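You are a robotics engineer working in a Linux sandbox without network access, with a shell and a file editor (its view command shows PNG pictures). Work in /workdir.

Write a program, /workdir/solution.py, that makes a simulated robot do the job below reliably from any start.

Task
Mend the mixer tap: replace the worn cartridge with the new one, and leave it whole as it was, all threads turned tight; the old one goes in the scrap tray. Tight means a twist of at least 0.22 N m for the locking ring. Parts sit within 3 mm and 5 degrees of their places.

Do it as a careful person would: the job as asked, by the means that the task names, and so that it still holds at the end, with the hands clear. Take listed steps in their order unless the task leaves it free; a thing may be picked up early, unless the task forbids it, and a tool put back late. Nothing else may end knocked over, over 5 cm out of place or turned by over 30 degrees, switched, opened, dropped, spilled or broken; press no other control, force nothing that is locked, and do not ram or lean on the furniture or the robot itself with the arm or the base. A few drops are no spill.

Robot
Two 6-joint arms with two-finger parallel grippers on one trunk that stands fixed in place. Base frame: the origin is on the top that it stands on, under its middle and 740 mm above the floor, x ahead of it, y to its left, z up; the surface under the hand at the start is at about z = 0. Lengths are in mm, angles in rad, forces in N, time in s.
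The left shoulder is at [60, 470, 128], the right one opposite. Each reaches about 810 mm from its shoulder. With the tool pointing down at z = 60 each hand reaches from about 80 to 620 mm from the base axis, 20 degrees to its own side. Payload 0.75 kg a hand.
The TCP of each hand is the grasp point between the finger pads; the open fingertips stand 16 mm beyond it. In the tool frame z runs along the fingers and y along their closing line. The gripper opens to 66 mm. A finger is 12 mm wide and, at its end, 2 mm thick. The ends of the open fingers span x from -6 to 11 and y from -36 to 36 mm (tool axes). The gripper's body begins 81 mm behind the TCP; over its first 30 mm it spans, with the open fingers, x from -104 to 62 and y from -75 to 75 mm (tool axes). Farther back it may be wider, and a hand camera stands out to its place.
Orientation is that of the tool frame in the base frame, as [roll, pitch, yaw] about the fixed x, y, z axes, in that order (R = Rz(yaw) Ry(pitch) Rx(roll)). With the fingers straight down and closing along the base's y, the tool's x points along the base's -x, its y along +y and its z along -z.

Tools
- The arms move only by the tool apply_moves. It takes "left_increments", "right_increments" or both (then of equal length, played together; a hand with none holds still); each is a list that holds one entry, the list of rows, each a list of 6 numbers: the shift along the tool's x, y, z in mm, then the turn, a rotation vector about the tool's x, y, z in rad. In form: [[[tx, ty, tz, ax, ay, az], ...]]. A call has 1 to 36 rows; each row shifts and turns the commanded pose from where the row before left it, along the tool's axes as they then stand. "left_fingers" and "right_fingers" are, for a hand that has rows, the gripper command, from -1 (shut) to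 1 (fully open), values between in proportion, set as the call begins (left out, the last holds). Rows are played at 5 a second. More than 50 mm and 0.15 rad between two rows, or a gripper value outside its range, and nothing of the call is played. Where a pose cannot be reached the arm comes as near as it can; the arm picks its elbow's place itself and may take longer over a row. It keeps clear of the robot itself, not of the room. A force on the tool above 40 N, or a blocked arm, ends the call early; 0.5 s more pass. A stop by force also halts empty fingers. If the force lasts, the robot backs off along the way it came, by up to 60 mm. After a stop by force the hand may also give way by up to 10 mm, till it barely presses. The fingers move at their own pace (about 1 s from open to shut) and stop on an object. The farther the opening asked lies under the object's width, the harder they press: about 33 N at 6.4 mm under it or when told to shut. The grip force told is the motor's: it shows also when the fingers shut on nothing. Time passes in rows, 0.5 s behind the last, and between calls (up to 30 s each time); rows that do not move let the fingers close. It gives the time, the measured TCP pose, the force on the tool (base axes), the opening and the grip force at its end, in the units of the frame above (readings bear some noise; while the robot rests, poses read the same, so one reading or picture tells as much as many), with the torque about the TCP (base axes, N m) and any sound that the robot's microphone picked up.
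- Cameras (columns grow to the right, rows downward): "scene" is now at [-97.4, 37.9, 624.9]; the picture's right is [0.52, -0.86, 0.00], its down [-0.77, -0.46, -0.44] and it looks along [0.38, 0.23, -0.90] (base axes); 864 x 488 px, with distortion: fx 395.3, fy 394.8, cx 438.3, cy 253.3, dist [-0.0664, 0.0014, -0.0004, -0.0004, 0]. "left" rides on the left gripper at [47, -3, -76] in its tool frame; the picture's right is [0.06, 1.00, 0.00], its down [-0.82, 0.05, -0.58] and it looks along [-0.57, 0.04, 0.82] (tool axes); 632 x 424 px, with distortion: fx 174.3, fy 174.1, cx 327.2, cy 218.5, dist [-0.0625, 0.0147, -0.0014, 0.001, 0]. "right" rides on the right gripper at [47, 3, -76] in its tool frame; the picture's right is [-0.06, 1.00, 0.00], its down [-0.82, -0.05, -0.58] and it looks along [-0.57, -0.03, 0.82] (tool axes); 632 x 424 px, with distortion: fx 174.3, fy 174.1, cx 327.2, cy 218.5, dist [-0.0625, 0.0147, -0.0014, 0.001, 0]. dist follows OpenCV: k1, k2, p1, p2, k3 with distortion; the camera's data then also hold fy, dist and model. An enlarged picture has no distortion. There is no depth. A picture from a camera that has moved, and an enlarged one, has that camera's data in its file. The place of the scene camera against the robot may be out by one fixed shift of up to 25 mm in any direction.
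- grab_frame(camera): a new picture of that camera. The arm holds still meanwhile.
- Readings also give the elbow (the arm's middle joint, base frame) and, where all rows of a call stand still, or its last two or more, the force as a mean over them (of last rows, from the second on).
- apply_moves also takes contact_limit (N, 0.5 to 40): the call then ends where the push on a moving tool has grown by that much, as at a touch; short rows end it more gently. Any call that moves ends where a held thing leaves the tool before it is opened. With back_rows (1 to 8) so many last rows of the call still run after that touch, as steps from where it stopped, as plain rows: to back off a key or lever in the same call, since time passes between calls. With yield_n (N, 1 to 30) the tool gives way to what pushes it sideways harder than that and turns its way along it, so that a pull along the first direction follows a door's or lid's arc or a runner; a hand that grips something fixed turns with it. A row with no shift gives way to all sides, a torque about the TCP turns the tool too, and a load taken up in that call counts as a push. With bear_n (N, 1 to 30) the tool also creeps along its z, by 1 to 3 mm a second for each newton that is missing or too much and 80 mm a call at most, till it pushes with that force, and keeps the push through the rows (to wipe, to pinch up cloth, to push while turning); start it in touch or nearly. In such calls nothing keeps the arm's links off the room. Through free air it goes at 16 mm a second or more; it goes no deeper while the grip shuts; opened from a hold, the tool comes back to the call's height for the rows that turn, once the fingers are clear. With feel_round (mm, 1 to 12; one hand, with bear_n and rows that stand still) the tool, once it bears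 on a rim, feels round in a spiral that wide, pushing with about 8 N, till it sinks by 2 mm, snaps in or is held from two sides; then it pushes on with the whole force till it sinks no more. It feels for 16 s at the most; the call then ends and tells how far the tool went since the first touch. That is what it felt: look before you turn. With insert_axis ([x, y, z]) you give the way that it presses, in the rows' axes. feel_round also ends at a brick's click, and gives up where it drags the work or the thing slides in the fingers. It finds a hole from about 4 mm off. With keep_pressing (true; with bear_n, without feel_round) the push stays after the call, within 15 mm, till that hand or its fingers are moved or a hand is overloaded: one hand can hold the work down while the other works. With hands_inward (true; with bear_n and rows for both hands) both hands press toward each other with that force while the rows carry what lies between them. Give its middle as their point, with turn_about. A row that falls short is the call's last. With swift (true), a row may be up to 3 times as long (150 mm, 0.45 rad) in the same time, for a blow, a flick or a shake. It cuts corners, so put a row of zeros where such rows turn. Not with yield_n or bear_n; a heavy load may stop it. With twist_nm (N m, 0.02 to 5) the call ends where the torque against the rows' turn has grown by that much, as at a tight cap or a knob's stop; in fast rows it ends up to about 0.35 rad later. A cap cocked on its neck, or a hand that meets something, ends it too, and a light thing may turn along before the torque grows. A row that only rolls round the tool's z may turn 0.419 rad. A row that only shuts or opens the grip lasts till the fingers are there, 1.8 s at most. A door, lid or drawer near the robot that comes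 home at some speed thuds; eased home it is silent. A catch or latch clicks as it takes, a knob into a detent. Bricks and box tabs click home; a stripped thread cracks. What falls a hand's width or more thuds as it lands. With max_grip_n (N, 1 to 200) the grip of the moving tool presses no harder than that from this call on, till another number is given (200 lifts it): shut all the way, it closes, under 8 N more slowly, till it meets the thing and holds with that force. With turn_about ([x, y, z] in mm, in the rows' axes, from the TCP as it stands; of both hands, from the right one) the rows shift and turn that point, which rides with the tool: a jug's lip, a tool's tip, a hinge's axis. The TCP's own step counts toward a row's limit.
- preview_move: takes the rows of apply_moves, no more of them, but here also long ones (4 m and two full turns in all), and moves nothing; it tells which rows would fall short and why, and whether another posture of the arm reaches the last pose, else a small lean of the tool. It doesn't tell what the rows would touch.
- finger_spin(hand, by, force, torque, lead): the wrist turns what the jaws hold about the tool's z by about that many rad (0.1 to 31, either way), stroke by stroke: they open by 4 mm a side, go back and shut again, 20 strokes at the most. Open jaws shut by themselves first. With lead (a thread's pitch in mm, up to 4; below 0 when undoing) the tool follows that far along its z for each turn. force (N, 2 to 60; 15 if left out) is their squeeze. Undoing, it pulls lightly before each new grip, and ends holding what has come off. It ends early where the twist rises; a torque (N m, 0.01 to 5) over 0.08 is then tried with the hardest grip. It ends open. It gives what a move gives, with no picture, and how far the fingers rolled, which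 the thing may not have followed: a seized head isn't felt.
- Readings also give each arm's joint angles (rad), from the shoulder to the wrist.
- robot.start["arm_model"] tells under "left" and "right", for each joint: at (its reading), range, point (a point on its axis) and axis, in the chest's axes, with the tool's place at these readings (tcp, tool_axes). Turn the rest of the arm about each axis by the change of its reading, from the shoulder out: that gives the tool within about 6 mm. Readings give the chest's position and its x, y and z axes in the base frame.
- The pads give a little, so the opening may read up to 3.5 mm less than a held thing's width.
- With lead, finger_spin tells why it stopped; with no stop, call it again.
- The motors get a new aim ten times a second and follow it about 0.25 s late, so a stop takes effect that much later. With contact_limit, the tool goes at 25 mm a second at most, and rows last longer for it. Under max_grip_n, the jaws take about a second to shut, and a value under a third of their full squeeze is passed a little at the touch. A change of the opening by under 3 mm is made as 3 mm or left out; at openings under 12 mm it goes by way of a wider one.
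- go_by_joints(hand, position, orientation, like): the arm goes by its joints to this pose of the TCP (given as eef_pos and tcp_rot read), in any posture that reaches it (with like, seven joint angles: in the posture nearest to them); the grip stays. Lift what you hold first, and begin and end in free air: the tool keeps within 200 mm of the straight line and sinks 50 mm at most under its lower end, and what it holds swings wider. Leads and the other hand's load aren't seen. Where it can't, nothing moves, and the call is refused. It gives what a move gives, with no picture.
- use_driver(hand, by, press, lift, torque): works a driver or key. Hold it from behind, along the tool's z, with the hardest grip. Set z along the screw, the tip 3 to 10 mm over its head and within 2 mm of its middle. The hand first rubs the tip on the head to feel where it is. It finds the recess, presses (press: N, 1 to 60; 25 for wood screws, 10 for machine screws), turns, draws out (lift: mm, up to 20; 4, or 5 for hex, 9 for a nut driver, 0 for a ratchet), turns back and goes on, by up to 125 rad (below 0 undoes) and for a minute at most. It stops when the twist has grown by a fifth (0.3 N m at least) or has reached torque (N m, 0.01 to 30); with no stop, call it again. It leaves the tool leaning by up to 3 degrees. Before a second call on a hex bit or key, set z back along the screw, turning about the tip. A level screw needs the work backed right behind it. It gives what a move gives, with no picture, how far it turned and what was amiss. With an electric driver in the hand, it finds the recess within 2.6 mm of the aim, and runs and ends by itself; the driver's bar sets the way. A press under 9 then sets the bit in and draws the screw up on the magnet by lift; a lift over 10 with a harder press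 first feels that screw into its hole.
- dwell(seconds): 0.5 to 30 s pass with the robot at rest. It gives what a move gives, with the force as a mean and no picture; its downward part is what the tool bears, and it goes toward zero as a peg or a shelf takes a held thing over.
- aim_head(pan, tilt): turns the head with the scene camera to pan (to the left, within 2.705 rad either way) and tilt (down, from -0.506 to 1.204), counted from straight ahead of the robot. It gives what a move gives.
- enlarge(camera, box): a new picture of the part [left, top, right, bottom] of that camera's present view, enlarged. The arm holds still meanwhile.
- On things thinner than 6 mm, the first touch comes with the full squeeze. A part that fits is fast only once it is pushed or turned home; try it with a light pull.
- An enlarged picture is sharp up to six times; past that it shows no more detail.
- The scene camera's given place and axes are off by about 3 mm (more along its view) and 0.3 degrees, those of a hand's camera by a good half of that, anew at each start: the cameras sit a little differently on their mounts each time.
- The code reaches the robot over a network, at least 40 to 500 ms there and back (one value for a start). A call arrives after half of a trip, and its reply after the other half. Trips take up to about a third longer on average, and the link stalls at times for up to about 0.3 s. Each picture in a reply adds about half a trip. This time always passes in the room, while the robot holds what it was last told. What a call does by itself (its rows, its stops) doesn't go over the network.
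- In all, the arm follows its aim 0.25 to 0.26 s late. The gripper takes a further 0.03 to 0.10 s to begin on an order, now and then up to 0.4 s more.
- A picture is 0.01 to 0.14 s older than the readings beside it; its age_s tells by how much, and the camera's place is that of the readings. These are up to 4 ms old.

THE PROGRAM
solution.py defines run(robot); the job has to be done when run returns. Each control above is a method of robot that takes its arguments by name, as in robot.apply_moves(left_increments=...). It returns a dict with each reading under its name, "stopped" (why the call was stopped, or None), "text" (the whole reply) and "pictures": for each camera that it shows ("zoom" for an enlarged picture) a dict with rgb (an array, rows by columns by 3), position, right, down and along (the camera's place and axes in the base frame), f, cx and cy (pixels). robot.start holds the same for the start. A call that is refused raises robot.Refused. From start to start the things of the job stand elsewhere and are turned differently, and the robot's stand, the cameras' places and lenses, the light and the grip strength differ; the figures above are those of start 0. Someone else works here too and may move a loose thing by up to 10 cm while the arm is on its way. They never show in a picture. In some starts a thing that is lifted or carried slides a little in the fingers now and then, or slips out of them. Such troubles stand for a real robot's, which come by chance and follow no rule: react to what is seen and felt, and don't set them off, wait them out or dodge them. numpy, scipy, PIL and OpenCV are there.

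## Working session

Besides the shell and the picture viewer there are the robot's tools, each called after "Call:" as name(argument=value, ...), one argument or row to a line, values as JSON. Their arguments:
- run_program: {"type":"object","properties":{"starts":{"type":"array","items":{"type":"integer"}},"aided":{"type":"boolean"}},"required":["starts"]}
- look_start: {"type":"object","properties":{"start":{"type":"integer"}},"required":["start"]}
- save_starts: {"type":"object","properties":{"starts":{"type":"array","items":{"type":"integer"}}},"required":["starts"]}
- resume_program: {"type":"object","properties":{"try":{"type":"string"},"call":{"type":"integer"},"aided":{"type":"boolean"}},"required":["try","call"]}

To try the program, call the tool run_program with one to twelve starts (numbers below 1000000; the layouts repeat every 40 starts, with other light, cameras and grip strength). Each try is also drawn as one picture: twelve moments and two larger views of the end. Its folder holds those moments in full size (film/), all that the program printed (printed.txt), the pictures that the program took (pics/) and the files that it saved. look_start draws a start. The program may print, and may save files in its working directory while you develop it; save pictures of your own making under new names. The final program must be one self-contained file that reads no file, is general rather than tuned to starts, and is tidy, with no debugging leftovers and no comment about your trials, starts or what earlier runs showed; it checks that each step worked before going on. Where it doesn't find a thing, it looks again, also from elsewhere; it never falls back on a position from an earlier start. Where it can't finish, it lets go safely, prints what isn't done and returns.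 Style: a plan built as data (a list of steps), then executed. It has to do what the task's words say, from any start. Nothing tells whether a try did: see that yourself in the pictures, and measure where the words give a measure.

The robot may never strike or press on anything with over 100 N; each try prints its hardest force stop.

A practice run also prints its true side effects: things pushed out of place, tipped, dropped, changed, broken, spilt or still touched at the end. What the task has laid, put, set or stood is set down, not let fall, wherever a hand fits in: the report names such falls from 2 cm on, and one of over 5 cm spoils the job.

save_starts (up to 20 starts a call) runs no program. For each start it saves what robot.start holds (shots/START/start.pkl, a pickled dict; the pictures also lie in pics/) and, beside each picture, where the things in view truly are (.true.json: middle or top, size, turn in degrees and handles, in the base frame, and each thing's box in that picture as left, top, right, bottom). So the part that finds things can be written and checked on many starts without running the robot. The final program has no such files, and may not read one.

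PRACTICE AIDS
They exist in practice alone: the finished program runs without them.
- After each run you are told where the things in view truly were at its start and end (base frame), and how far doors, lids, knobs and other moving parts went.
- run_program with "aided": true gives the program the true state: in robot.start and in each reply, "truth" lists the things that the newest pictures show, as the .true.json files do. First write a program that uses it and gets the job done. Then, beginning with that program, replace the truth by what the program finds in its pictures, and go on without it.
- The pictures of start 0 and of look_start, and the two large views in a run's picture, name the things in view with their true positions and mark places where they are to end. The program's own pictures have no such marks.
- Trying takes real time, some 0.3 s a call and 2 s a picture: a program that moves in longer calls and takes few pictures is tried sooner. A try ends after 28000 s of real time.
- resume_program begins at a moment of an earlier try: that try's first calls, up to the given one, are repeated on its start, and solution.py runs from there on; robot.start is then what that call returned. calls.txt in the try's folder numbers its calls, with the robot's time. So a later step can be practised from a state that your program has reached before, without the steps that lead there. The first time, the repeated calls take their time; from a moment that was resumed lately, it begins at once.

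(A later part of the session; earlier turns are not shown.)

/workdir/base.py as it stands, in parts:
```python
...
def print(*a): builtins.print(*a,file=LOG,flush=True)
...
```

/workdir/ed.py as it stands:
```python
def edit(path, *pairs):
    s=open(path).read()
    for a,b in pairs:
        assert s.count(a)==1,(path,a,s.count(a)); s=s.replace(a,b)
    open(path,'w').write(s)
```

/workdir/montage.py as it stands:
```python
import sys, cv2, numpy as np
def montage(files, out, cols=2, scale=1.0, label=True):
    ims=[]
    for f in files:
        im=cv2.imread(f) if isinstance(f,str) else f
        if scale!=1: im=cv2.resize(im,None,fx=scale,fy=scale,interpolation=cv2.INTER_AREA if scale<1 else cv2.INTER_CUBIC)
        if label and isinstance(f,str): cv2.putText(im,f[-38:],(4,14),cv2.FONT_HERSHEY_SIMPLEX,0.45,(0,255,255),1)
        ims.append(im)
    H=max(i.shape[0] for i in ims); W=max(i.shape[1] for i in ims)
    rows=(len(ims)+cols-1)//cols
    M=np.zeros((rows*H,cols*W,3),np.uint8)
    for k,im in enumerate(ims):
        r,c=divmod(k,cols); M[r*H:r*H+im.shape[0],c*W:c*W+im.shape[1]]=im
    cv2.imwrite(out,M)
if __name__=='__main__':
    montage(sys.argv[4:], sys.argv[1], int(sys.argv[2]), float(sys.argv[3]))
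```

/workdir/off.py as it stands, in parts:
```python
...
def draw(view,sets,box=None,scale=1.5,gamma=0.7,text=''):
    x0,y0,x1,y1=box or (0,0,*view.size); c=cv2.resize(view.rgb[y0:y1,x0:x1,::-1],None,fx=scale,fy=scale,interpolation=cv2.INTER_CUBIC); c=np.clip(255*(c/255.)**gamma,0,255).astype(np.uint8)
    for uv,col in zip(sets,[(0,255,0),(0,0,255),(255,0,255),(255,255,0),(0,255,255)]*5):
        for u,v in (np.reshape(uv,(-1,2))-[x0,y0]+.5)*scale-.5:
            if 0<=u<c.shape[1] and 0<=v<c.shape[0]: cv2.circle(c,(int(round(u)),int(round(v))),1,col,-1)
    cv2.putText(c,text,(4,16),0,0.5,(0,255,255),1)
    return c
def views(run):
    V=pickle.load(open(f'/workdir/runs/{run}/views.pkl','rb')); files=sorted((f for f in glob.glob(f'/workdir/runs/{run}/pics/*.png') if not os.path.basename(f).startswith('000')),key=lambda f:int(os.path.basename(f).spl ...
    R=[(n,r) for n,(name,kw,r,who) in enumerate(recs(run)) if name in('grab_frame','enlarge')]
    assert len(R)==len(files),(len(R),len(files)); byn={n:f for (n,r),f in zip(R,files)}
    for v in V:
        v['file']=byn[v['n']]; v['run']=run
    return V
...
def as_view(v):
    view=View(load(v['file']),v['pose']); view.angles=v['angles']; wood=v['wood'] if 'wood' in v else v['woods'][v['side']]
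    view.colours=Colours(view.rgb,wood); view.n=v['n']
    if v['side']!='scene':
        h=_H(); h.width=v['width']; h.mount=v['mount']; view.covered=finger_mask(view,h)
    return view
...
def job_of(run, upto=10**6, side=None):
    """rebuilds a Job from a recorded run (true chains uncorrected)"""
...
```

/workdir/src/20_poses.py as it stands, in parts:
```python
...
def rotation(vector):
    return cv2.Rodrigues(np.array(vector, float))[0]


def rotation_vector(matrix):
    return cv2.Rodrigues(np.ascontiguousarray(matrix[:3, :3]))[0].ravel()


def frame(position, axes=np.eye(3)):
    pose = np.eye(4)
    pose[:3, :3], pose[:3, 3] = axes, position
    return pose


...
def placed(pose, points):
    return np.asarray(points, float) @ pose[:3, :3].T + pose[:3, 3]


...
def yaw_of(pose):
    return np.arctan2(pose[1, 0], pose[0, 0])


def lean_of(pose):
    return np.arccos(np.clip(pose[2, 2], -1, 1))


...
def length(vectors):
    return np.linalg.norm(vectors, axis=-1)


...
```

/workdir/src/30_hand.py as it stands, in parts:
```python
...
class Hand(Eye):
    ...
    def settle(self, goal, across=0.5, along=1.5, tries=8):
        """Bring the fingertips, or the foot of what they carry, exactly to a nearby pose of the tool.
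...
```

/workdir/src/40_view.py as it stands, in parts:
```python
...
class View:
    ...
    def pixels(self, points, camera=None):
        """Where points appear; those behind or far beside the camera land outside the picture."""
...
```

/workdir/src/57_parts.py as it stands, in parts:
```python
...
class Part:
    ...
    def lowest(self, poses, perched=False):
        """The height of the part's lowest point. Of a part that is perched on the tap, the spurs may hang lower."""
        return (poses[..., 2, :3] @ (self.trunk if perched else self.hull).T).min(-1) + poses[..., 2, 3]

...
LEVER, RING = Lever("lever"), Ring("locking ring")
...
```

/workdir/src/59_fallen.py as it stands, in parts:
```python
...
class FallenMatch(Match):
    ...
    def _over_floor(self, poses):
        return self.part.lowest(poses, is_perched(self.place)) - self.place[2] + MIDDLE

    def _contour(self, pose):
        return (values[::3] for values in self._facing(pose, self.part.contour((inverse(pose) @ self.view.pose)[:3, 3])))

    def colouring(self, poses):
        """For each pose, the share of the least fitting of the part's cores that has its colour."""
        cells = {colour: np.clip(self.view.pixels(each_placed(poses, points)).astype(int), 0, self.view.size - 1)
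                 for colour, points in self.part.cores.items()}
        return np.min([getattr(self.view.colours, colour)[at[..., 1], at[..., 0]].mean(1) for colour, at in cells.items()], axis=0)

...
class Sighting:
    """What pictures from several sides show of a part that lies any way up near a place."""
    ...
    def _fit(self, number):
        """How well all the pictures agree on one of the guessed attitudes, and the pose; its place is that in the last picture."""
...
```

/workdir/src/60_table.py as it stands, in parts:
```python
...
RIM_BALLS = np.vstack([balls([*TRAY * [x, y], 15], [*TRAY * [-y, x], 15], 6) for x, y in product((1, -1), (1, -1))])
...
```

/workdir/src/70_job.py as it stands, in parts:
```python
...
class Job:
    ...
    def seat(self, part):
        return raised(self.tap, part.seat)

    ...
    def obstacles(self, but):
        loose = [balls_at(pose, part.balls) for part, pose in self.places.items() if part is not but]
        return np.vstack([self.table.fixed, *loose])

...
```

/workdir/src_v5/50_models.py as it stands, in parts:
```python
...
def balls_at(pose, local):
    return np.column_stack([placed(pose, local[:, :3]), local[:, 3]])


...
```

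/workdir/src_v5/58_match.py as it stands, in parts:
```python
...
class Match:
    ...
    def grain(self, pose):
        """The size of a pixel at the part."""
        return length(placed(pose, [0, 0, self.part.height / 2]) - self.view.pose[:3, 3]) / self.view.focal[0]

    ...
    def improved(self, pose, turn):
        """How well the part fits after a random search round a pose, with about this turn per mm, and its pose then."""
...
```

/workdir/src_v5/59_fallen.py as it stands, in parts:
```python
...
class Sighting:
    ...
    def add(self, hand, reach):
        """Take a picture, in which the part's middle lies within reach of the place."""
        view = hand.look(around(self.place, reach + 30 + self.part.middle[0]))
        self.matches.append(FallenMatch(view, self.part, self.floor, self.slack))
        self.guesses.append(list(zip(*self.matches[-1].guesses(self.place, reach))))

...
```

```bash
cd /workdir; sed -n 360,700p src/70_job.py; cat src/80_plan.py
```

```text
            start = hand.angles[5]
            for _ in range(3):
                turn = min(STROKE - hand.angles[5], 2 * STROKE / 3)
                hand.roll(-turn, 0, -PITCH * turn)
            rise = min(rise + PITCH * (hand.angles[5] - start), THREAD)
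            if rise > THREAD - 0.6:
                level = hand.tool[2, 3]
                hand.move(raised(hand.tool, 8), 3)
                if hand.tool[2, 3] > level + 4.5:
                    return
            self.take_new_hold(-STROKE, rise)
        raise Trouble("the locking ring does not come off")

    def take_off(self, part):
        """Loosen a part and lift it clear of the tap."""
        hand = self.hand
        if part is RING:
            self.unscrew()
        else:
            self.pull_loose(part)
        hand.part, self.places[part] = part, self.tap
        clear = upright([*self.tap[:2, 3], part.seat + part.clear], yaw_of(hand.tool @ hand.held))
        if not any(hand.move(clear @ inverse(hand.held), 3) for _ in range(3)):
            raise Trouble("the %s is stuck on the tap" % part.name)
        self.check_hold(hand)

    def bring_over(self, part, gap):
        """Fetch a part and hold it exactly that far above its seat. Gives the tool's pose for the seated part."""
        hand = self.hand
        self.fetch(hand, part)
        if part is RING:
            yaws = [self.yaw_on_tap(STROKE) - yaw_of(inverse(hand.held))] if hand.held[2, 2] < -0.992 else []
        else:
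            yaws = [0] if part is LEVER else [0, np.pi]
        seats = [self.seat(part) @ upright([0, 0, 0], yaw) for yaw in yaws]
        seats = [seat for seat in seats if all(hand.reaches(raised(seat, z) @ inverse(hand.held)) for z in (0, gap / 2))]
        if not seats:
            raise Trouble("the %s cannot be brought to its seat in this grip" % part.name)
        seat = min(seats, key=lambda seat: abs(hand.true.solve(seat @ inverse(hand.held))[5]))
        if not self.carry(hand, raised(seat, gap + 6)):
            raise Trouble("it cannot be seen how the %s lies in the fingers" % part.name)
        hand.settle(raised(seat, gap) @ inverse(hand.held), 0.4)
        return seat @ inverse(hand.held)

    def push(self, most):
        """Push harder and harder. True as soon as the part is heard to snap in."""
        hand, snapped = self.hand, False
        for force in np.arange(3, most + 1, 2):
            hand.press(force)
            snapped = "snap" in hand.heard
            if snapped:
                break
        hand.press(0)
        return snapped

    def leave_on_tap(self, part, play):
        self.places.pop(part, None)
        self.let_go(self.hand, part)
        if not self.is_seated(part, play):
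            raise Trouble("the %s does not sit right" % part.name)

    def tighten(self, rise):
        """Turn the ring, which stands that far over its seat, down till the twist is there."""
        hand, turned = self.hand, 0.0
        for _ in range(150):
            if -hand.twist > TIGHT:
                return hand.press(0)
            left = rise / PITCH - turned
            if hand.angles[5] < 0.1 - STROKE or length((hand.tool - self.tap)[:2, 3]) > 3.5:
                self.take_new_hold(STROKE, max(left, 0) * PITCH)
            before = hand.angles[5]
            if -hand.twist < 0.2:
                turn = min(np.clip(left - 1.8, 0.15, 0.9), before + STROKE, 0.04 + max(turned, 0))
                hand.roll(turn, 3, PITCH * turn, twist_nm=0.6)
            else:
                hand.roll(0.02)
            turned += before - hand.angles[5]
        raise Trouble("the locking ring does not get tight")

    def free_hands(self):
        """After trouble: put down what is carried, open the fingers and lift the hands."""
        for hand in self.hands:
            if hand.part is not None and not hand.holds():
                if hand.width > 4:
                    hand.lower(at_height(hand.tool, 30), 3)
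                self.lose(hand.part, hand.tool)
                hand.part = None
            if hand.part is not None:
                hand.move(backed(hand.tool, np.clip(TRAVEL - 15 - hand.tool[2, 3], 0, 60)), 4)
                self.put_aside(hand, [hand])
            if hand.tool[2, 3] < TRAVEL - 5:
                hand.press(0)
                hand.fingers(min(hand.width + 20, 66))
                hand.move(backed(hand.tool, TRAVEL - hand.tool[2, 3]), 8)

    # -- fallen parts

    def likely_places(self, part):
        """Where the middle of a fallen part may lie: on the tap, where the table has changed, where the head does not see."""
        fall = self.places.get(part, self.tap)[:3, 3] * [1, 1, 0]
        if length(fall - self.tap[:3, 3]) < 70:
            yield placed(self.seat(part), [0, 0, 15 + MIDDLE])
        self.finish()
        views = self.head.survey()
        self.see_tray(views)
        known = [(other, self.seat(other)) for other in (LEVER, RING)] + [item for item in self.places.items() if item[0] is not part]
        for view, (other, pose) in product(views, known):
            view.cover(balls_at(pose, other.balls))
        eye, patches = views[0].pose[:3, 3], sorted(self.table.newcomers(views), key=lambda patch: length(patch - fall))[:7]
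        for patch in patches + [eye + (fall - eye) * eye[2] / (eye[2] - height) for height in (20, 130)]:
            for floor, side in ((0, 1), (BLOCK_TOP, -1)):
                place = np.r_[(patch + (eye - patch) * (floor + MIDDLE) / eye[2])[:2], floor + MIDDLE]
                if side * (np.abs(placed(inverse(self.tap), place)[:2]) - BLOCK).max() > -12:
                    yield place

    def see_fallen(self, hand, part, place):
        """The sighting of a part that lies near a place, or None."""
        self.use(hand)
        hand.fingers(66)
        sighting = Sighting(part, place, 15 if is_perched(place) else 3 if hand is self.hand else 8)
        for tool in self.over(hand, place, (-2.1, 0, 2.1), 10 if is_perched(place) else 70):
            hand.travel(tool, TRAVEL)
            sighting.add(hand, 45)
        return sighting if len(sighting.matches) > 1 and sighting.settle() else None

    def sightings(self, part):
        """Sightings of a fallen part, each with the hand that made it. The second hand comes if the first one cannot take it."""
        for place in self.likely_places(part):
            for hand in (hand for hand in (self.hand, self.hand.other) if hand.distance(place) < 590):
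                sighting = self.see_fallen(hand, part, place)
                if sighting is None:
                    break
                yield hand, sighting

    def fallen_grip(self, hand, part, pose, most_lean=4.0):
        """The best pose in which the hand can take a fallen part, so that it is put down with little lean; or None."""
        floor, middle, found = part.lowest(pose), placed(pose, part.middle), []
        obstacles = np.vstack([self.obstacles(part)] + [balls_at(self.tray, RIM_BALLS)] * (self.tray is not None))
        gaps = length(obstacles[:, :3] - middle) - obstacles[:, 3]
        obstacles = obstacles[(gaps > 25 * is_perched(middle)) & (gaps < 300) & (obstacles[:, 2] > floor - 15)]
        obstacles = np.vstack([obstacles, balls_at(pose, part.spurs), [0, 0, -1e3, 0]])
        for waist, yaw, swing in product(part.waists, span(np.pi, 0.175), span(3.15, 0.1)):
            tool = backed(pointing_down([0, 0, waist], yaw) @ frame([0, 0, 0], rotation([0, swing, 0])), 6)
            grip = pose @ tool
            slant = np.pi - lean_of(grip)
            if slant > (0.87 if hand is self.hand else 0.35) or hand_height(grip) < floor + 1:
                continue
            landing = part.landing(inverse(tool))
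            gap = min(clearance(grip, 66, obstacles), hand_height(grip) - floor, hand_height(landing @ tool), 5)
            lean, cramped = lean_of(landing), max(260 - hand.distance(backed(grip, 150)[:3, 3]), 0)
            if gap > 0.5 and lean < most_lean:
                awkward = 2 * slant + 6 * abs(grip[2, 1]) + 0.3 * cramped + 0.1 * (placed(landing, part.middle)[2] + (waist > 40) * waist)
                found.append((gap - 12 * lean - awkward, grip))
        for grip in best_first(found):
            start = backed(grip, 55)
            if all(clearance(raised(start, z), 66, obstacles) > 5 for z in range(0, 200, 40)):
                if hand.reaches(grip, 0.08) and hand.gets_to(grip) and hand.way_to(start):
                    return grip
        return None

    def close_in(self, hand, sighting):
        """Go to a fallen part and look again. Gives the grip for it, or None if it is out of reach."""
        part = sighting.part
        for _ in range(3):
            pose = sighting.pose
            grip = self.fallen_grip(hand, part, pose)
            if grip is None:
                break
            hand.travel(backed(grip, 55), TRAVEL)
            sighting.place = np.r_[placed(pose, part.middle)[:2], sighting.place[2]]
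            sighting.add(hand, 20)
            if not sighting.settle():
                raise Trouble("the %s is no longer where it was seen" % part.name)
            if part.alike(sighting.pose[:3, :3], pose[:3, :3]):
                return frame(placed(sighting.pose, [0, 0, part.waists[0]]) - placed(pose, [0, 0, part.waists[0]])) @ grip
        return None

    def turn_over(self, hand, sighting):
        """Take a fallen part and put it down on its foot, or else on its side in a better place. False if it is out of reach."""
        part, grip = sighting.part, self.close_in(hand, sighting)
        if grip is None:
            return False
        hand.move(backed(grip, 45))
        hand.settle(backed(grip, 40), 1.0)
        if not hand.lower(grip, 3, slanting=True):
            hand.settle(grip, 1.0)
        hand.press(0)
        hand.part, hand.held = part, inverse(hand.tool) @ sighting.pose
        hand.feel_hold()
        if is_perched(sighting.place):
            hand.move(raised(hand.tool, 40), 3)
        else:
            hand.move(raised(hand.tool, 10), 3)
            hand.move(backed(hand.tool, 50))
        self.put_aside(hand, [self.hand, hand])
        return True

    def stand_up(self, part):
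        """Find a fallen part and handle it till it is seen to stand on its foot. The worn cartridge may also lie in the tray."""
        for _ in range(5):
            for hand, sighting in self.sightings(part):
                pose = self.places[part] = sighting.pose
                if pose[2, 2] > 0.97 and not is_perched(sighting.place):
                    self.places[part] = upright([*pose[:2, 3], sighting.place[2] - MIDDLE], yaw_of(pose))
                    return self.fallen.remove(part)
                if part is WORN and self.is_scrapped():
                    return self.fallen.remove(part)
                if self.turn_over(hand, sighting):
                    break
            else:
                raise Trouble("the %s has fallen where it cannot be seen or reached" % part.name)
        raise Trouble("the %s does not stay on its foot" % part.name)

    # -- the steps of the plan

    def find_tap(self):
        views = self.head.survey()
        self.tap, score = max(map(find_block, views), key=lambda sighting: sighting[1])
        if score < 0.85:
            raise Trouble("the tap is not in sight")
        hub = placed(self.tap, [0, 0, HUB_TOP])
        close = self.head.look(around(hub, 70))
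        mark = find_mark(close, hub, 70)
        if mark is not None:
            self.tap = at_height(mark_pose(close, mark, HUB_TOP), 0)
        able = [hand for hand in self.hands if hand.distance(hub) <= max(REACH + 20, hand.other.distance(hub))]
        goal = self.tray if self.see_tray(views) else self.tap
        self.hand = min(able, key=lambda hand: hand.distance(goal[:3, 3]))

    def calibrate(self):
        self.finish()
        hand, calibration, overviews = self.hand, Calibration(self.hand), self.head.survey()
        calibration.origin = self.tap
        for wrist, aside, height in [(0, 0, 255), (-2.1, 20, 236), (0, 20, 236), (2.1, 20, 236),
                                     (1, 0, 250), (-1, 10, 250), (2.8, 0, 240)]:
            middle = calibration.tap[:3, 3]
            yaw = hand.yaw_for(middle, wrist)
            hand.travel(pointing_down(middle + rotation([0, 0, yaw]) @ [-aside / 2, aside, height], yaw), height)
            if not calibration.fingers:
                calibration.add_fingers(hand.look(finger_edges(hand.width)[0]))
            calibration.add_tap(hand.look(np.vstack([around(middle + [0, 0, BLOCK_TOP], 105), around(middle + [0, 0, HUB_TOP], 30)])))
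            if calibration.agreeing() >= 4:
                break
        else:
            raise Trouble("the pictures of the tap do not agree")
        if hand.distance(calibration.tap[:3, 3]) > max(REACH, hand.other.distance(calibration.tap[:3, 3])):
            self.hand = hand.other
            raise Trouble("the tap is too far for the %s arm" % hand.side)
        self.head.shift = calibration.tap[:3, 3] - self.tap[:3, 3]
        for view in overviews:
            view.pose = frame(self.head.shift) @ view.pose
        self.tap = calibration.tap
        self.table = Table(overviews, self.tap, self.hands)
        hand.hurdle = hand.other.hurdle = self.table.hurdle

    def find_new(self):
        pose = self.spot(self.hand, NEW, self.tap, 260)
        if pose is None:
            self.search(self.hand, NEW)
        else:
            self.places[NEW] = pose

    def remove(self, part):
        if self.is_on_tap(part):
            self.take_off(part)
        elif part in self.fallen:
            self.stand_up(part)
        if self.hand.part is part:
            self.put_aside(self.hand, [self.hand])

    def scrap_worn(self):
        if self.tray is None and not self.see_tray(self.head.survey()):
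            raise Trouble("the scrap tray is not in sight")
        for _ in range(5):
            if WORN in self.fallen and not self.is_on_tap(WORN):
                self.stand_up(WORN)
                if self.is_scrapped():
                    return
            plain = inverse(WORN.grip_at(np.eye(4), 0))
            able = [hand for hand in (self.hand, self.hand.other) if self.stance(hand, WORN, plain, self.tray_places()) is not None]
            if not able:
                raise Trouble("the scrap tray cannot be reached")
            hand = able[0]
            self.fetch(hand, WORN)
            pose = self.stance(hand, WORN, hand.held, self.tray_places())
            if pose is None:
                raise Trouble("the scrap tray cannot be reached in this grip")
            self.carry(hand, raised(pose, 45))
            if not self.see_tray_under(hand):
                hand.move(at_height(hand.tool, TRAVEL - 10))
                if not self.see_tray_under(hand):
                    self.see_tray(self.head.survey())
            elif self.in_tray(pose[:3, 3], 32):
                self.set_down(hand, pose)
                self.see_tray_under(hand)
                if self.is_scrapped():
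                    return
        raise Trouble("the worn cartridge is not in the scrap tray")

    def fit_new(self):
        hand = self.hand
        if self.is_on_tap(NEW) and self.is_seated(NEW, 4.5):
            return
        tool = self.bring_over(NEW, 38)
        hand.lower(raised(tool, 1), 2, 10)
        self.push(7)
        if hand.tool[2, 3] > tool[2, 3] + 5.5:
            raise Trouble("the new cartridge does not go in")
        self.leave_on_tap(NEW, 4.5)

    def fit_ring(self):
        hand = self.hand
        if self.is_on_tap(RING) and self.is_seated(RING, 1.5):
            rise = self.grip_on_tap(RING, STROKE)
        else:
            tool, rise = self.bring_over(RING, 55), THREAD
            hand.lower(tool, 2.5, 6)
            if hand.tool[2, 3] > tool[2, 3] + THREAD + 4:
                raise Trouble("the locking ring does not go over the cartridge")
            hand.part = None
            del self.places[RING]
        self.tighten(rise)
        self.leave_on_tap(RING, 1.5)

    def fit_lever(self):
        tool = self.bring_over(LEVER, 30)
        self.hand.lower(raised(tool, 2), 2.5, 10)
        if not self.push(33):
            raise Trouble("the lever does not snap on")
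        self.leave_on_tap(LEVER, 2)

    def finish(self):
        for hand in self.hands:
            hand.withdraw()


PLAN = [
    ("find the tap", Job.find_tap),
    ("measure the arm against the tap", Job.calibrate),
    ("find the new cartridge", Job.find_new),
    ("pull the lever off and put it aside", Job.remove, LEVER),
    ("unscrew the locking ring and put it aside", Job.remove, RING),
    ("pull the worn cartridge out and put it in the scrap tray", Job.scrap_worn),
    ("put the new cartridge in", Job.fit_new),
    ("screw the locking ring tight", Job.fit_ring),
    ("push the lever on", Job.fit_lever),
    ("take the hands away", Job.finish),
]
ATTEMPTS = 4


def attempt(robot, action, *arguments):
    """Do an action. False, with the reason printed, if it ran into trouble."""
    try:
        action(*arguments)
        return True
    except (Trouble, robot.Refused) as trouble:
        print("Trouble: %s." % trouble)
        return False


def run(robot):
    job = Job(robot)
    for number, (_, step, *arguments) in enumerate(PLAN):
        for _ in range(ATTEMPTS):
            if attempt(robot, step, job, *arguments):
                break
            attempt(robot, job.free_hands)
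        else:
            attempt(robot, job.finish)
            print("Not done: %s." % "; ".join(name for name, *_ in PLAN[number:]))
            return
    print("The tap is mended.")
```

```bash
cd /workdir; for f in dev_tail.py dev_fall.py dev_slip.py t1.py off.py ed.py fl.sh lg.py; do echo "=== $f"; cat $f; done; ls runs
```

```text
=== dev_tail.py


# ================= development harness (not part of the final program)
import pickle as _pickle, sys as _sys, time as _time, traceback as _tb
np.set_printoptions(precision=2, suppress=True, linewidth=200)
_log = open('log.txt', 'w'); _G = {'n': 0, 'truth': {}, 'clock': 0, 'views': [], 'job': None, 'matches': []}
def log(*a): print(*a, file=_log, flush=True)
def _who(skip=2):
    names = []; f = _sys._getframe(skip)
    while f and f.f_code.co_name not in ('run', '_run', '<module>', 'attempt'):
        names.append(f.f_code.co_name); f = f.f_back
    return '/'.join(n for n in names[::-1] if not n.startswith('_') and not n.startswith('<'))
class _Rec:
    def __init__(s, robot):
        s._r = robot; s.start = robot.start; s.Refused = robot.Refused; s.f = open('rec.pkl', 'wb'); s.keep('start', {}, robot.start, '')
    def keep(s, name, kw, r, who):
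        d = {k: v for k, v in r.items() if k != 'pictures'}
        d['pictures'] = {c: {k: v for k, v in p.items() if k != 'rgb'} for c, p in r.get('pictures', {}).items()}
        _pickle.dump((name, kw, d, who), s.f); s.f.flush(); _G['clock'] = r.get('clock', _G['clock']); _G['reply'] = r
        if r.get('truth') and name not in ('apply_moves',):
            tr = r['truth']; lists = [tr] if isinstance(tr, list) else [v['things'] if isinstance(v, dict) else v for v in tr.values()]
            for L in lists:
                for t in L:
                    if isinstance(t, dict) and 'centre' in t: _G['truth'][t['name']] = t
    def __getattr__(s, name):
        def call(**kw):
            r = getattr(s._r, name)(**kw); _G['n'] += 1; s.keep(name, kw, r, _who())
            if name == 'preview_move' and 'every row is in reach' not in r['text']: log('   preview:', r['text'][:300])
            return r
        return call
_play0 = Hand._play
def _play(self, rows, **options):
    ok = _play0(self, rows, **options); t = self.tool; job = _G['job']; p = t[:3, 3]
    if job.tap is not None and length(p[:2] - job.tap[:2, 3]) < 40: p = placed(inverse(job.tap), p)
    log('%4d %6.1f %s %-44s p%7.1f%7.1f%7.1f tilt%4.1f q6%5.2f F%5.1f%5.1f%6.1f tw%5.2f w%5.1f %s %s' % (_G['n'], _G['clock'], self.side[0], _who()[-44:], *p, np.degrees(np.arccos(min(1, -t[2, 2]))), self.angles[5], *self.force, self.twist, self.width, self.stopped or '', self.heard[:90]))
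    return ok
Hand._play = _play
_look0 = Eye.look
def _look(self, points=None):
    view = _look0(self, points); job = _G['job']; hand = self if isinstance(self, Hand) else None; view.n = _G['n']
    _G['views'].append(dict(n=_G['n'], who=_who(2), pose=view.pose, angles=view.angles, tool=hand and hand.tool, width=hand and hand.width, mount=hand and hand.mount, side=self.side, truth=dict(_G['truth']), tap=job.tap, wood=self.wood, places={p.name: v for p, v in job.places.items()}, held=hand and hand.held))
    _pickle.dump(_G['views'], open('views.pkl', 'wb')); log('%4d        picture %s %s' % (_G['n'], self.side, _who(2)))
    return view
Eye.look = _look
def _wrap(name):
    f0 = getattr(Match, name)
    def _f(self, *a):
        t = _time.process_time(); self.share = 0; pose = f0(self, *a); guess = a[0] if name == 'standing' else a[0] @ a[1]
        _G['matches'].append(dict(n=self.view.n, kind=name, part=self.part.name, args=a, pose=pose, share=self.share, who=_who(2))); _pickle.dump(_G['matches'], open('matches.pkl', 'wb'))
        text = 'none'
        if pose is not None:
            d = inverse(guess) @ pose; text = 'at %s off %s turn %s' % (pose[:3, 3].round(1), d[:3, 3].round(1), np.degrees(rotation_vector(d)).round(1))
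            if _who(2).endswith('on_tap'): d = inverse(_G['job'].seat(self.part)) @ pose; text = 'seat %s turn %s' % (d[:3, 3].round(1), np.degrees(rotation_vector(d)).round(1))
            if name == 'in_fingers': text += ' held %s' % (inverse(a[0]) @ pose)[:3, 3].round(1)
        log('%4d        MATCH %s %s share %.2f %s (%.1f s)' % (self.view.n, _who(2), self.part.name, self.share, text, _time.process_time() - t))
        return pose
    setattr(Match, name, _f)
_wrap('standing'); _wrap('in_fingers')
_init0 = Job.__init__
def _init(self, robot): _G['job'] = self; _init0(self, robot)
Job.__init__ = _init
_ag0 = Calibration.agreeing
def _ag(c):
    a = _ag0(c)
    if len(c.sights) >= 4: log('CAL dq', np.degrees(c.values[:5]), 'mount', c.values[5:8], np.degrees(c.values[8:11]), 'lift %.1f' % c.values[14], 'tap', c.tap[:2, 3], '%.1f' % np.degrees(yaw_of(c.tap)), 'agree', a, len(c.sights))
    return a
Calibration.agreeing = _ag
_ref0 = Match.refine
def _ref(self, *a):
    pose, share = _ref0(self, *a); self.share = max(getattr(self, 'share', 0), share); return pose, share
Match.refine = _ref
_tray0 = Job.see_tray
def _tray(self, views):
    ok = _tray0(self, views); log('TRAY', len(views), ok, None if self.tray is None else (self.tray[:2, 3], round(np.degrees(yaw_of(self.tray))))); return ok
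Job.see_tray = _tray
_ti0 = Trouble.__init__
def _ti(self, *a): _ti0(self, *a); log('%4d        TROUBLE %s: %s' % (_G['n'], _who(2), a[0]))
Trouble.__init__ = _ti
_run0 = run
def run(robot):
    t = _time.time()
    try: _run0(_Rec(robot))
    except Exception: log(_tb.format_exc()); print(_tb.format_exc()[-600:])
    print('calls', _G['n'], 'clock', _G['clock'], 'real %.0f' % (_time.time() - t), 'MB', __import__('resource').getrusage(0).ru_maxrss // 1024)
=== dev_fall.py

# ================= development: log the recovery of fallen parts
TRUE_NAMES = {'lever': 'tap lever'}
def true_of(job, part):
    t = _G['truth'].get(TRUE_NAMES.get(part.name, part.name))
    if t is None or 'tap0' not in _G: return np.zeros(3), None
    place = np.array(t['centre'], float); place[:2] += job.tap[:2, 3] - _G['tap0']
    return place, t.get('tilt')
_fn0 = Job.find_new
def _fn(job):
    if 'locking ring' in _G['truth']: _G['tap0'] = np.array(_G['truth']['locking ring']['centre'][:2], float)
    _fn0(job)
PLAN[2] = (PLAN[2][0], _fn)
_lp0 = Job.likely_places
def _lp(self, part):
    for p in _lp0(self, part): log('%4d LIKELY %s' % (_G['n'], part.name), p.round(), 'TRUE', *true_of(self, part)); yield p
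Job.likely_places = _lp
_add0 = Sighting.add
def _add(self, hand, reach):
    _add0(self, hand, reach); self.rec = getattr(self, 'rec', []) + [(self.matches[-1].view.n, self.place.copy(), reach)]; self.side = hand.side
Sighting.add = _add
_st0 = Sighting.settle
def _st(self):
    t = _time.process_time(); ok = _st0(self); pose, part = self.pose, self.part; true, tilt = true_of(_G['job'], part)
    _G['matches'].append(dict(n=self.rec[-1][0], kind='fallen', rec=self.rec, part=part.name, slack=self.slack, pose=pose, share=self.score, true=true, tilt=tilt, side=self.side, who=_who(2))); _pickle.dump(_G['matches'], open('matches.pkl', 'wb'))
    text = 'at %s tilt %.0f low %.1f err %s' % (pose[:3, 3].round(), np.degrees(np.arccos(np.clip(pose[2, 2], -1, 1))), part.lowest(pose), (placed(pose, [38, 0, 22.5] if part is LEVER else [0, 0, part.height / 2]) - true).round())
    log('%4d SEEN%d %s %s near %s score %.2f %s TRUE %s %s (%.0f s)' % (_G['n'], len(self.rec), self.side, part.name, self.place.round(), self.score, text, true.round(), tilt, _time.process_time() - t))
    return ok
Sighting.settle = _st
_fg0 = Job.fallen_grip
def _fg(self, hand, part, pose, most=4.0):
    t = _time.process_time(); grip = _fg0(self, hand, part, pose, most)
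    if grip is None: log('%4d NO GRIP %s most %.1f (%.1f s)' % (_G['n'], pose[:3, 3].round(), most, _time.process_time() - t)); return
    tool = inverse(pose) @ grip
    log('%4d GRIP%s slant %.0f side %.0f swing %.0f lean %.0f height %.1f q %s' % (_G['n'], '?' * int(most < 3), *np.degrees(np.arccos(np.clip([-grip[2, 2], np.sqrt(1 - grip[2, 1] ** 2), -tool[2, 2], part.landing(inverse(tool))[2, 2]], -1, 1))), hand_height(grip) - part.lowest(pose), hand.true.solve(grip))); return grip
Job.fallen_grip = _fg
=== dev_slip.py

# ================= development: let parts fall shortly after they are lifted, to practise the recovery
_rng = np.random.default_rng(int(_time.time() * 1000) % 100000)
_S = {'part': None, 'done': 0}
_follow0 = Hand.follow
def _follow(self, path):
    who = _who(); job = _G['job']
    if self.part is None: _S['part'] = None
    elif _S['part'] is not self.part:
        at_tap = length((self.tool - job.tap)[:2, 3]) < 20
        _S['part'], _S['from'] = self.part, self.tool[:3, 3].copy()
        _S['at'] = _rng.uniform(12, 75) if _rng.random() < (0.75 if at_tap else 0.3) and 'turn_over' not in who and not _S.get((self.part.name, at_tap)) else 1e9
        _S[(self.part.name, at_tap)] = True
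    if self.part is not None:
        for k, angles in enumerate(path):
            if length(self.true.forward(angles)[:3, 3] - _S['from']) > _S['at']:
                _S['at'] = 1e9; _follow0(self, path[:k + 1]); log('DROP', self.part.name, self.tool[:3, 3], 'after', length(self.tool[:3, 3] - _S['from']))
                self.fingers(self.width + 6); self.fingers(0); self.stopped = 'left the tool'
                if self.holds(): return _follow0(self, path[k:])
                self.feel_hold()
    return _follow0(self, path)
Hand.follow = _follow
=== t1.py
from off import *
import time
for run,ns,part in (('031_start95',(163,167,171),LEVER),('031_start56',(286,290,294),WORN)):
    V={v['n']:v for v in views(run)}; ns=[n for n in V if ns[0]-3<=n<=ns[-1] and V[n]['side']!='scene']; job=job_of(run,ns[-1]); place=placed(job.seat(part),[0,0,33])
    s=Sighting(part,place,15)
    for n in ns:
        class H: look=lambda self,p: as_view(V[n])
        s.add(H(),45)
    print(ns,s.settle(),s.score,s.pose[:3,3],np.degrees(lean_of(s.pose)),part.lowest(s.pose,True))
    job.hand.clears_robot=lambda path: True
    t=time.time(); g=job.fallen_grip(job.hand,part,s.pose); print(time.time()-t)
    if g is not None: tool=inverse(s.pose)@g; print(g[:3,3],np.degrees([np.pi-lean_of(g),np.pi-lean_of(tool),lean_of(part.landing(inverse(tool)))]),tool[:3,3])
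=== off.py
"""offline helpers: loads the program's parts into this namespace"""
import glob,json,pickle,sys,os
for _f in sorted(glob.glob('/workdir/src/[1-8]*.py')): exec(compile(open(_f).read(),_f,'exec'))
from scipy.optimize import least_squares
from plot import panel,save
from montage import montage
np.set_printoptions(precision=2, suppress=True, linewidth=190)
def load(path):
    path=path.replace('.png','').replace('.json',''); d=json.load(open(path+'.json')); d['rgb']=cv2.imread(path+'.png')[:,:,::-1].copy(); return d
def recs(run):
    out=[]; f=open(f'/workdir/runs/{run}/rec.pkl','rb')
    while True:
        try: out.append(pickle.load(f))
        except (EOFError,pickle.UnpicklingError): return out
class Stub:
    def __init__(s,start): s.start=start
def shot(s): return pickle.load(open(f'/workdir/shots/{s}/start.pkl','rb'))
def things(s): return {t['name']:t for c in ('scene','left','right') for t in json.load(open(f'/workdir/shots/{s}/pics/000_{c}.true.json'))['things']}
def draw(view,sets,box=None,scale=1.5,gamma=0.7,text=''):
    x0,y0,x1,y1=box or (0,0,*view.size); c=cv2.resize(view.rgb[y0:y1,x0:x1,::-1],None,fx=scale,fy=scale,interpolation=cv2.INTER_CUBIC); c=np.clip(255*(c/255.)**gamma,0,255).astype(np.uint8)
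    for uv,col in zip(sets,[(0,255,0),(0,0,255),(255,0,255),(255,255,0),(0,255,255)]*5):
        for u,v in (np.reshape(uv,(-1,2))-[x0,y0]+.5)*scale-.5:
            if 0<=u<c.shape[1] and 0<=v<c.shape[0]: cv2.circle(c,(int(round(u)),int(round(v))),1,col,-1)
    cv2.putText(c,text,(4,16),0,0.5,(0,255,255),1)
    return c
def views(run):
    V=pickle.load(open(f'/workdir/runs/{run}/views.pkl','rb')); files=sorted((f for f in glob.glob(f'/workdir/runs/{run}/pics/*.png') if not os.path.basename(f).startswith('000')),key=lambda f:int(os.path.basename(f).split('_')[0]))
    R=[(n,r) for n,(name,kw,r,who) in enumerate(recs(run)) if name in('grab_frame','enlarge')]
    assert len(R)==len(files),(len(R),len(files)); byn={n:f for (n,r),f in zip(R,files)}
    for v in V:
        v['file']=byn[v['n']]; v['run']=run
    return V
def as_view_old(v):
    view=View(load(v['file']),v['pose']); view.angles=v['angles']; return view
class _H: pass
def as_view(v):
    view=View(load(v['file']),v['pose']); view.angles=v['angles']; wood=v['wood'] if 'wood' in v else v['woods'][v['side']]
    view.colours=Colours(view.rgb,wood); view.n=v['n']
    if v['side']!='scene':
        h=_H(); h.width=v['width']; h.mount=v['mount']; view.covered=finger_mask(view,h)
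    return view
def overlay(view,part,pose,size=400,text=''):
    m=Match(view,part); uv=[view.pixels(placed(pose,m._visible(pose,e)[0])) for e in (m._round_edges(pose),part.corners)]; c=view.pixels(part.bounds(pose,8)); lo=np.clip(c.min(0)-15,0,view.size-20).astype(int); hi=np.clip(c.max(0)+15,lo+20,view.size).astype(int)
    return draw(view,uv,(*lo,*hi),size/(hi-lo).max(),text=text)
PARTS={p.name:p for p in (LEVER,RING,WORN,NEW)}
def job_of(run, upto=10**6, side=None):
    """rebuilds a Job from a recorded run (true chains uncorrected)"""
    R=recs(run); V=views(run); start=dict(R[0][2]); 
    for c in start['pictures']: start['pictures'][c]['rgb']=cv2.imread(f'/workdir/runs/{run}/pics/000_{c}.png')[:,:,::-1] if os.path.exists(f'/workdir/runs/{run}/pics/000_{c}.png') else np.zeros((424,632,3),np.uint8)
    job=Job(Stub(start)); V=[v for v in V if v['n']<=upto]; last=V[-1]; job.tap=last['tap']; job.places={PARTS[k]:v for k,v in last['places'].items()}
    ov=[v for v in V if v['side']=='scene' and v['who'].startswith('calibrate')]; later=[v for v in views(run) if v['side']=='scene' and v['n']>ov[-1]['n']]
    shift=later[0]['pose'][:3,3]-load(later[0]['file'])['position'] if later else np.zeros(3); ov=[as_view(v) for v in ov][::-1]
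    for view in ov: view.pose=frame(shift)@view.pose
    job.table=Table(ov,job.tap,job.hands)
    for h in job.hands: h.hurdle=job.table.hurdle
    job.hand=job.hands[[v for v in V if v['side']!='scene'][0]['side']=='right']
    return job
def photos(*runs):
    """(run, part, truth, whole view record, zoom view record) of fallen parts"""
    import re,ast
    out=[]
    for d in sorted(d for r in runs for d in glob.glob(f'/workdir/runs/{r}_*')):
        run=os.path.basename(d); V={v['n']:v for v in views(run)}; truth=None
        for l in open(d+'/log.txt'):
            if l.startswith('TRUE'): truth=ast.literal_eval(l[5:])
            m=re.match(r'PHOTO (.*) (\d+)$',l)
            if m and int(m[2])+1 in V: out.append((run,PARTS[m[1]],truth,V[int(m[2])],V[int(m[2])+1]))
    return out
=== ed.py
def edit(path, *pairs):
    s=open(path).read()
    for a,b in pairs:
        assert s.count(a)==1,(path,a,s.count(a)); s=s.replace(a,b)
    open(path,'w').write(s)
=== fl.sh
#!/bin/bash
python3 lg.py $1 $2 'DROP|TROUBLE|GRIP|out of reach|STOP|SEEN' $3 $4 | sed 's/recover\/stand_up\///; s/ near / /; s/ score / /; s/ q \[.*//; s/locking //; s/ cartridge//; s/ (. s)//; s/at \[[^]]*\] //; s/ low / /' | cut -c1-140 | awk '!($2=="SEEN3" && match($0,/\] (-[0-9.]+|0\.[01][0-9]) tilt/))' | awk '{k=$2 $3; if (k=="NOGRIP" && p==k) {c++} else {if (c) print "   ..." c " more"; c=0; print}; p=k}'
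=== lg.py
import sys,re
# lg.py run start pattern [from to]
run,s=sys.argv[1:3]; pat=sys.argv[3] if len(sys.argv)>3 else ''; lo,hi=(map(int,sys.argv[4:6]) if len(sys.argv)>5 else (0,99999)); n=0
for l in open(f'runs/{run}_start{s}/log.txt'):
    l=l.rstrip(); m=re.match(r' *(\d+) ',l)
    if m: n=int(m[1])
    if lo<=n<=hi and re.search(pat,l):
        if m and re.match(r' *\d+ +[\d.]+ [lr] ',l): l='%d %s %s%s'%(n,l[12],'/'.join(l[14:58].split()[0].split('/')[-3:])[-24:],re.sub(' +',' ',l[58:])); l=re.sub(r'stopped in row \d+ \(\w+ hand\): (.{0,40}).*?(heard.*)?$',r'STOP \1 \2',l)
        print(re.sub(' +',' ',l)[:200])
002_start0
003_start0
004_start1
005_start1
006_start10
007_start1
008_start1
009_start1
010_start1
011_start1
012_start1
013_start0
013_start1
013_start12
013_start4
014_start0
014_start10
014_start11
014_start4
015_start0
015_start1
015_start10
015_start11
015_start4
016_start0
016_start10
016_start11
016_start2
016_start3
016_start4
017_start1
017_start2
017_start4
018_start0
018_start1
018_start10
018_start11
018_start2
018_start3
018_start4
018_start5
018_start6
018_start7
018_start8
018_start9
019_start0
019_start1
019_start10
019_start11
019_start2
019_start3
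019_start4
019_start5
019_start6
019_start7
019_start8
019_start9
020_start12
020_start13
020_start14
020_start15
020_start16
020_start17
020_start18
020_start19
020_start41
020_start42
020_start50
020_start90
021_start43
021_start44
021_start45
021_start46
021_start47
021_start48
021_start49
021_start51
021_start52
021_start53
021_start54
021_start55
022_start56
022_start57
022_start58
022_start59
022_start80
022_start81
022_start82
022_start83
022_start84
022_start85
022_start86
022_start88
023_start120
023_start121
023_start122
023_start123
023_start124
023_start125
023_start126
023_start127
023_start128
023_start129
023_start130
023_start131
024_start44
024_start59
024_start81
024_start87
024_start89
024_start91
024_start92
024_start93
024_start94
024_start95
024_start96
024_start97
025_start160
025_start161
025_start162
025_start163
025_start164
025_start165
026_start160
026_start161
026_start162
026_start163
026_start164
026_start165
027_start166
027_start167
027_start168
027_start169
027_start170
027_start171
027_start172
027_start173
028_start174
028_start175
028_start176
028_start177
028_start178
028_start179
028_start98
028_start99
031_start121
031_start122
031_start132
031_start178
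031_start56
031_start82
031_start95
031_start96
```

```bash
cd /workdir; python3 - <<'E'
from ed import edit
edit('src/70_job.py',
("""        obstacles = np.vstack([self.obstacles(part)] + [balls_at(self.tray, RIM_BALLS)] * (self.tray is not None))
""","""        obstacles = self.obstacles(part) if self.tray is None else np.vstack([self.obstacles(part), balls_at(self.tray, RIM_BALLS)])
"""))
E
time python3 t1.py
```

```text
[163, 167, 171] False 0.20099525968015539 [ 86.43 156.8  194.34] 90.25499763930752 173.8391215484313
0.46154046058654785
[ 70.44 151.36 200.16] [10.43 91.67 90.  ] [-3.03  5.18 16.82]
[286, 290, 294] True 0.5393160208780489 [163.71 -32.77 134.49] 31.970783539981046 125.17103610930107
0.44734644889831543
[174.78 -35.47 159.14] [ 2.5  34.38  0.  ] [ 0.01  3.39 26.95]
real	0m9.930s
user	0m15.623s
sys	0m0.294s
```

```bash
cd /workdir; cat > t2.py <<'E'
from off import *
run,ns,part='031_start95',(163,167,171),LEVER
V={v['n']:v for v in views(run)}; job=job_of(run,ns[-1]); place=placed(job.seat(part),[0,0,33])
print(V[171]['truth'].get('tap lever'), job.tap)
s=Sighting(part,place,15); ims=[]
for n in ns:
    class H: look=lambda self,p: as_view(V[n])
    s.add(H(),45)
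s.settle()
for m in s.matches:
    pts=list(m._contour(s.pose))[0]
    ims.append(draw(m.view,[m.view.pixels(placed(s.pose,pts))],scale=1.0))
cv2.imwrite('v/a.png',np.vstack([np.hstack(ims[:2]),np.hstack([ims[2],ims[2]*0])]))
E
python3 t2.py
```

```text
{'name': 'tap lever', 'centre': [77.0, 131.0, 150.0], 'size': [121.0, 45.0, 45.0], 'yaw': 85.0, 'tilt': 59, 'foot_top_z': [87.0, 214.0]} [[ -0.02   1.     0.    79.8 ]
 [ -1.    -0.02   0.   178.65]
 [  0.     0.     1.     0.  ]
 [  0.     0.     0.     1.  ]]
```

View /workdir/v/a.png

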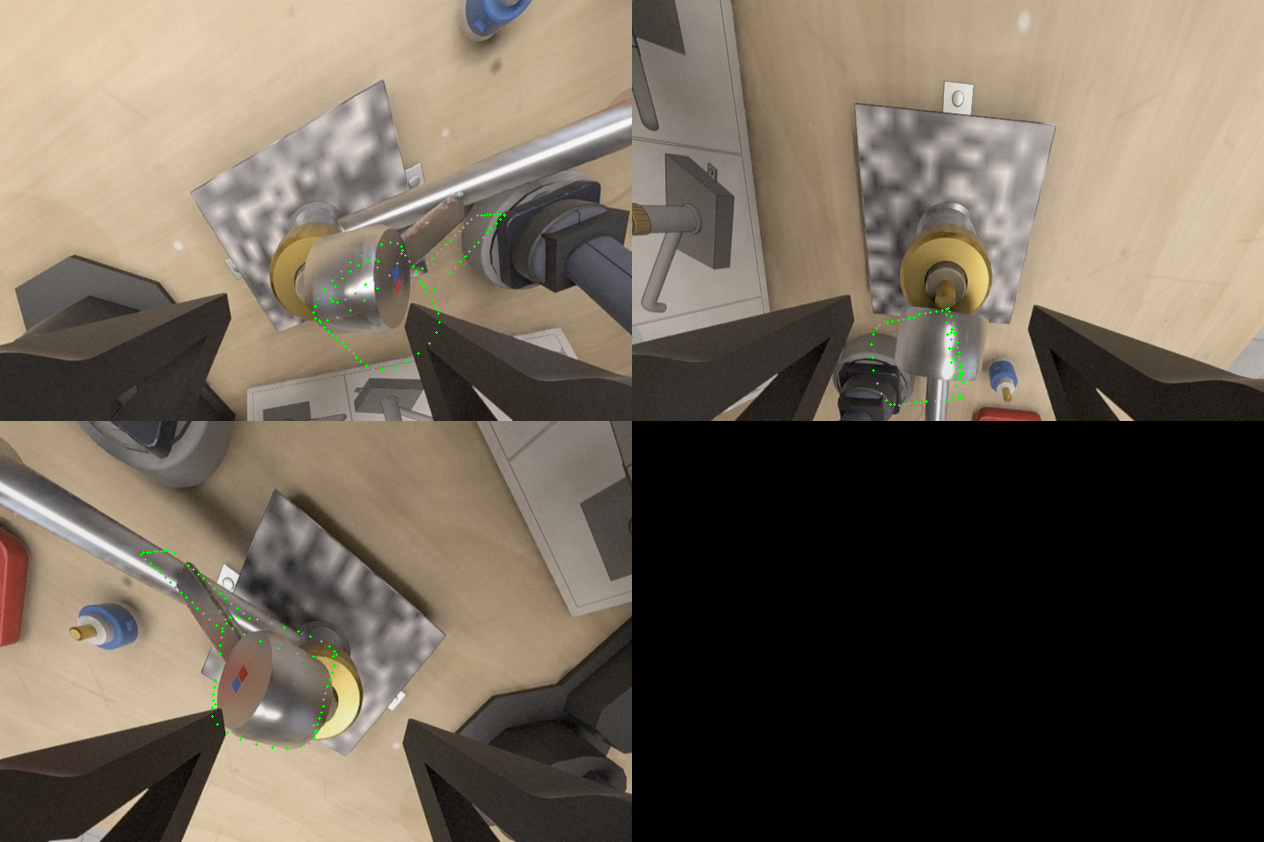

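```bash
cd /workdir; cat >> t2.py <<'E'
ax=rotation([0,0,np.radians(-95)])@rotation([0,np.radians(59),0])
true=frame(np.array([77.,131+2,150])-ax@[38,0,22.5],ax)
print('true',true[:3,3],part.lowest(true,True),placed(true,part.middle),place)
ims=[]
for m in s.matches:
    w,p=m.improved(true,0.04); w,p=m.improved(p,0.04); print(w,p[:3,3],np.degrees(lean_of(p)),np.degrees(yaw_of(p)),m.colouring(p[None]),m._over_floor(p),m.grain(p))
    pts=list(m._contour(p))[0]
    ims.append(draw(m.view,[m.view.pixels(placed(p,pts))],scale=1.0))
cv2.imwrite('v/a.png',np.vstack([np.hstack(ims[:2]),np.hstack([ims[2],ims[2]*0])]))
sc=np.array([g[1] for g in s.guesses]); tot=sc.sum(0); k=np.argmin([length(rotation_vector(a@ax.T)) for a in part.attitudes]); print(k,sc[:,k],(tot>tot[k]).sum(),tot.max())
for g in s.guesses: print(g[0][k][:3,3])
print(s._fit(k))
E
python3 t2.py
```

```text
{'name': 'tap lever', 'centre': [77.0, 131.0, 150.0], 'size': [121.0, 45.0, 45.0], 'yaw': 85.0, 'tilt': 59, 'foot_top_z': [87.0, 214.0]} [[ -0.02   1.     0.    79.8 ]
 [ -1.    -0.02   0.   178.65]
 [  0.     0.     1.     0.  ]
 [  0.     0.     0.     1.  ]]
true [ 80.39 171.71 170.98] 153.24063761667034 [ 77.4  137.54 162.43] [ 79.8  178.65 188.  ]
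0.4478317709531883 [ 82.67 171.14 175.18] 59.757628466032 -99.1989304398575 [0.57] -12.704160373409195 0.47191855548663597
0.5376037751086263 [ 79.76 169.73 173.6 ] 63.71682734373145 -100.63610873889621 [1.] -14.910396316667345 0.5468622031847833
0.45450042263153867 [ 80.52 170.15 173.3 ] 58.66518675859373 -96.3090842228564 [0.57] -14.384452532318932 0.47482332468325994
1540 [0.55 0.58 0.69] 0 1.812460201334309
[ 86.68 162.76 188.76]
[ 61.18 256.86 188.76]
[ 75.85 166.66 188.76]
(np.float64(-0.7483667054631549), array([[ -0.06,   0.99,  -0.13,  78.61],
       [ -0.45,  -0.14,  -0.88, 165.97],
       [ -0.89,  -0.  ,   0.45, 181.28],
       [  0.  ,   0.  ,   0.  ,   1.  ]]))
```

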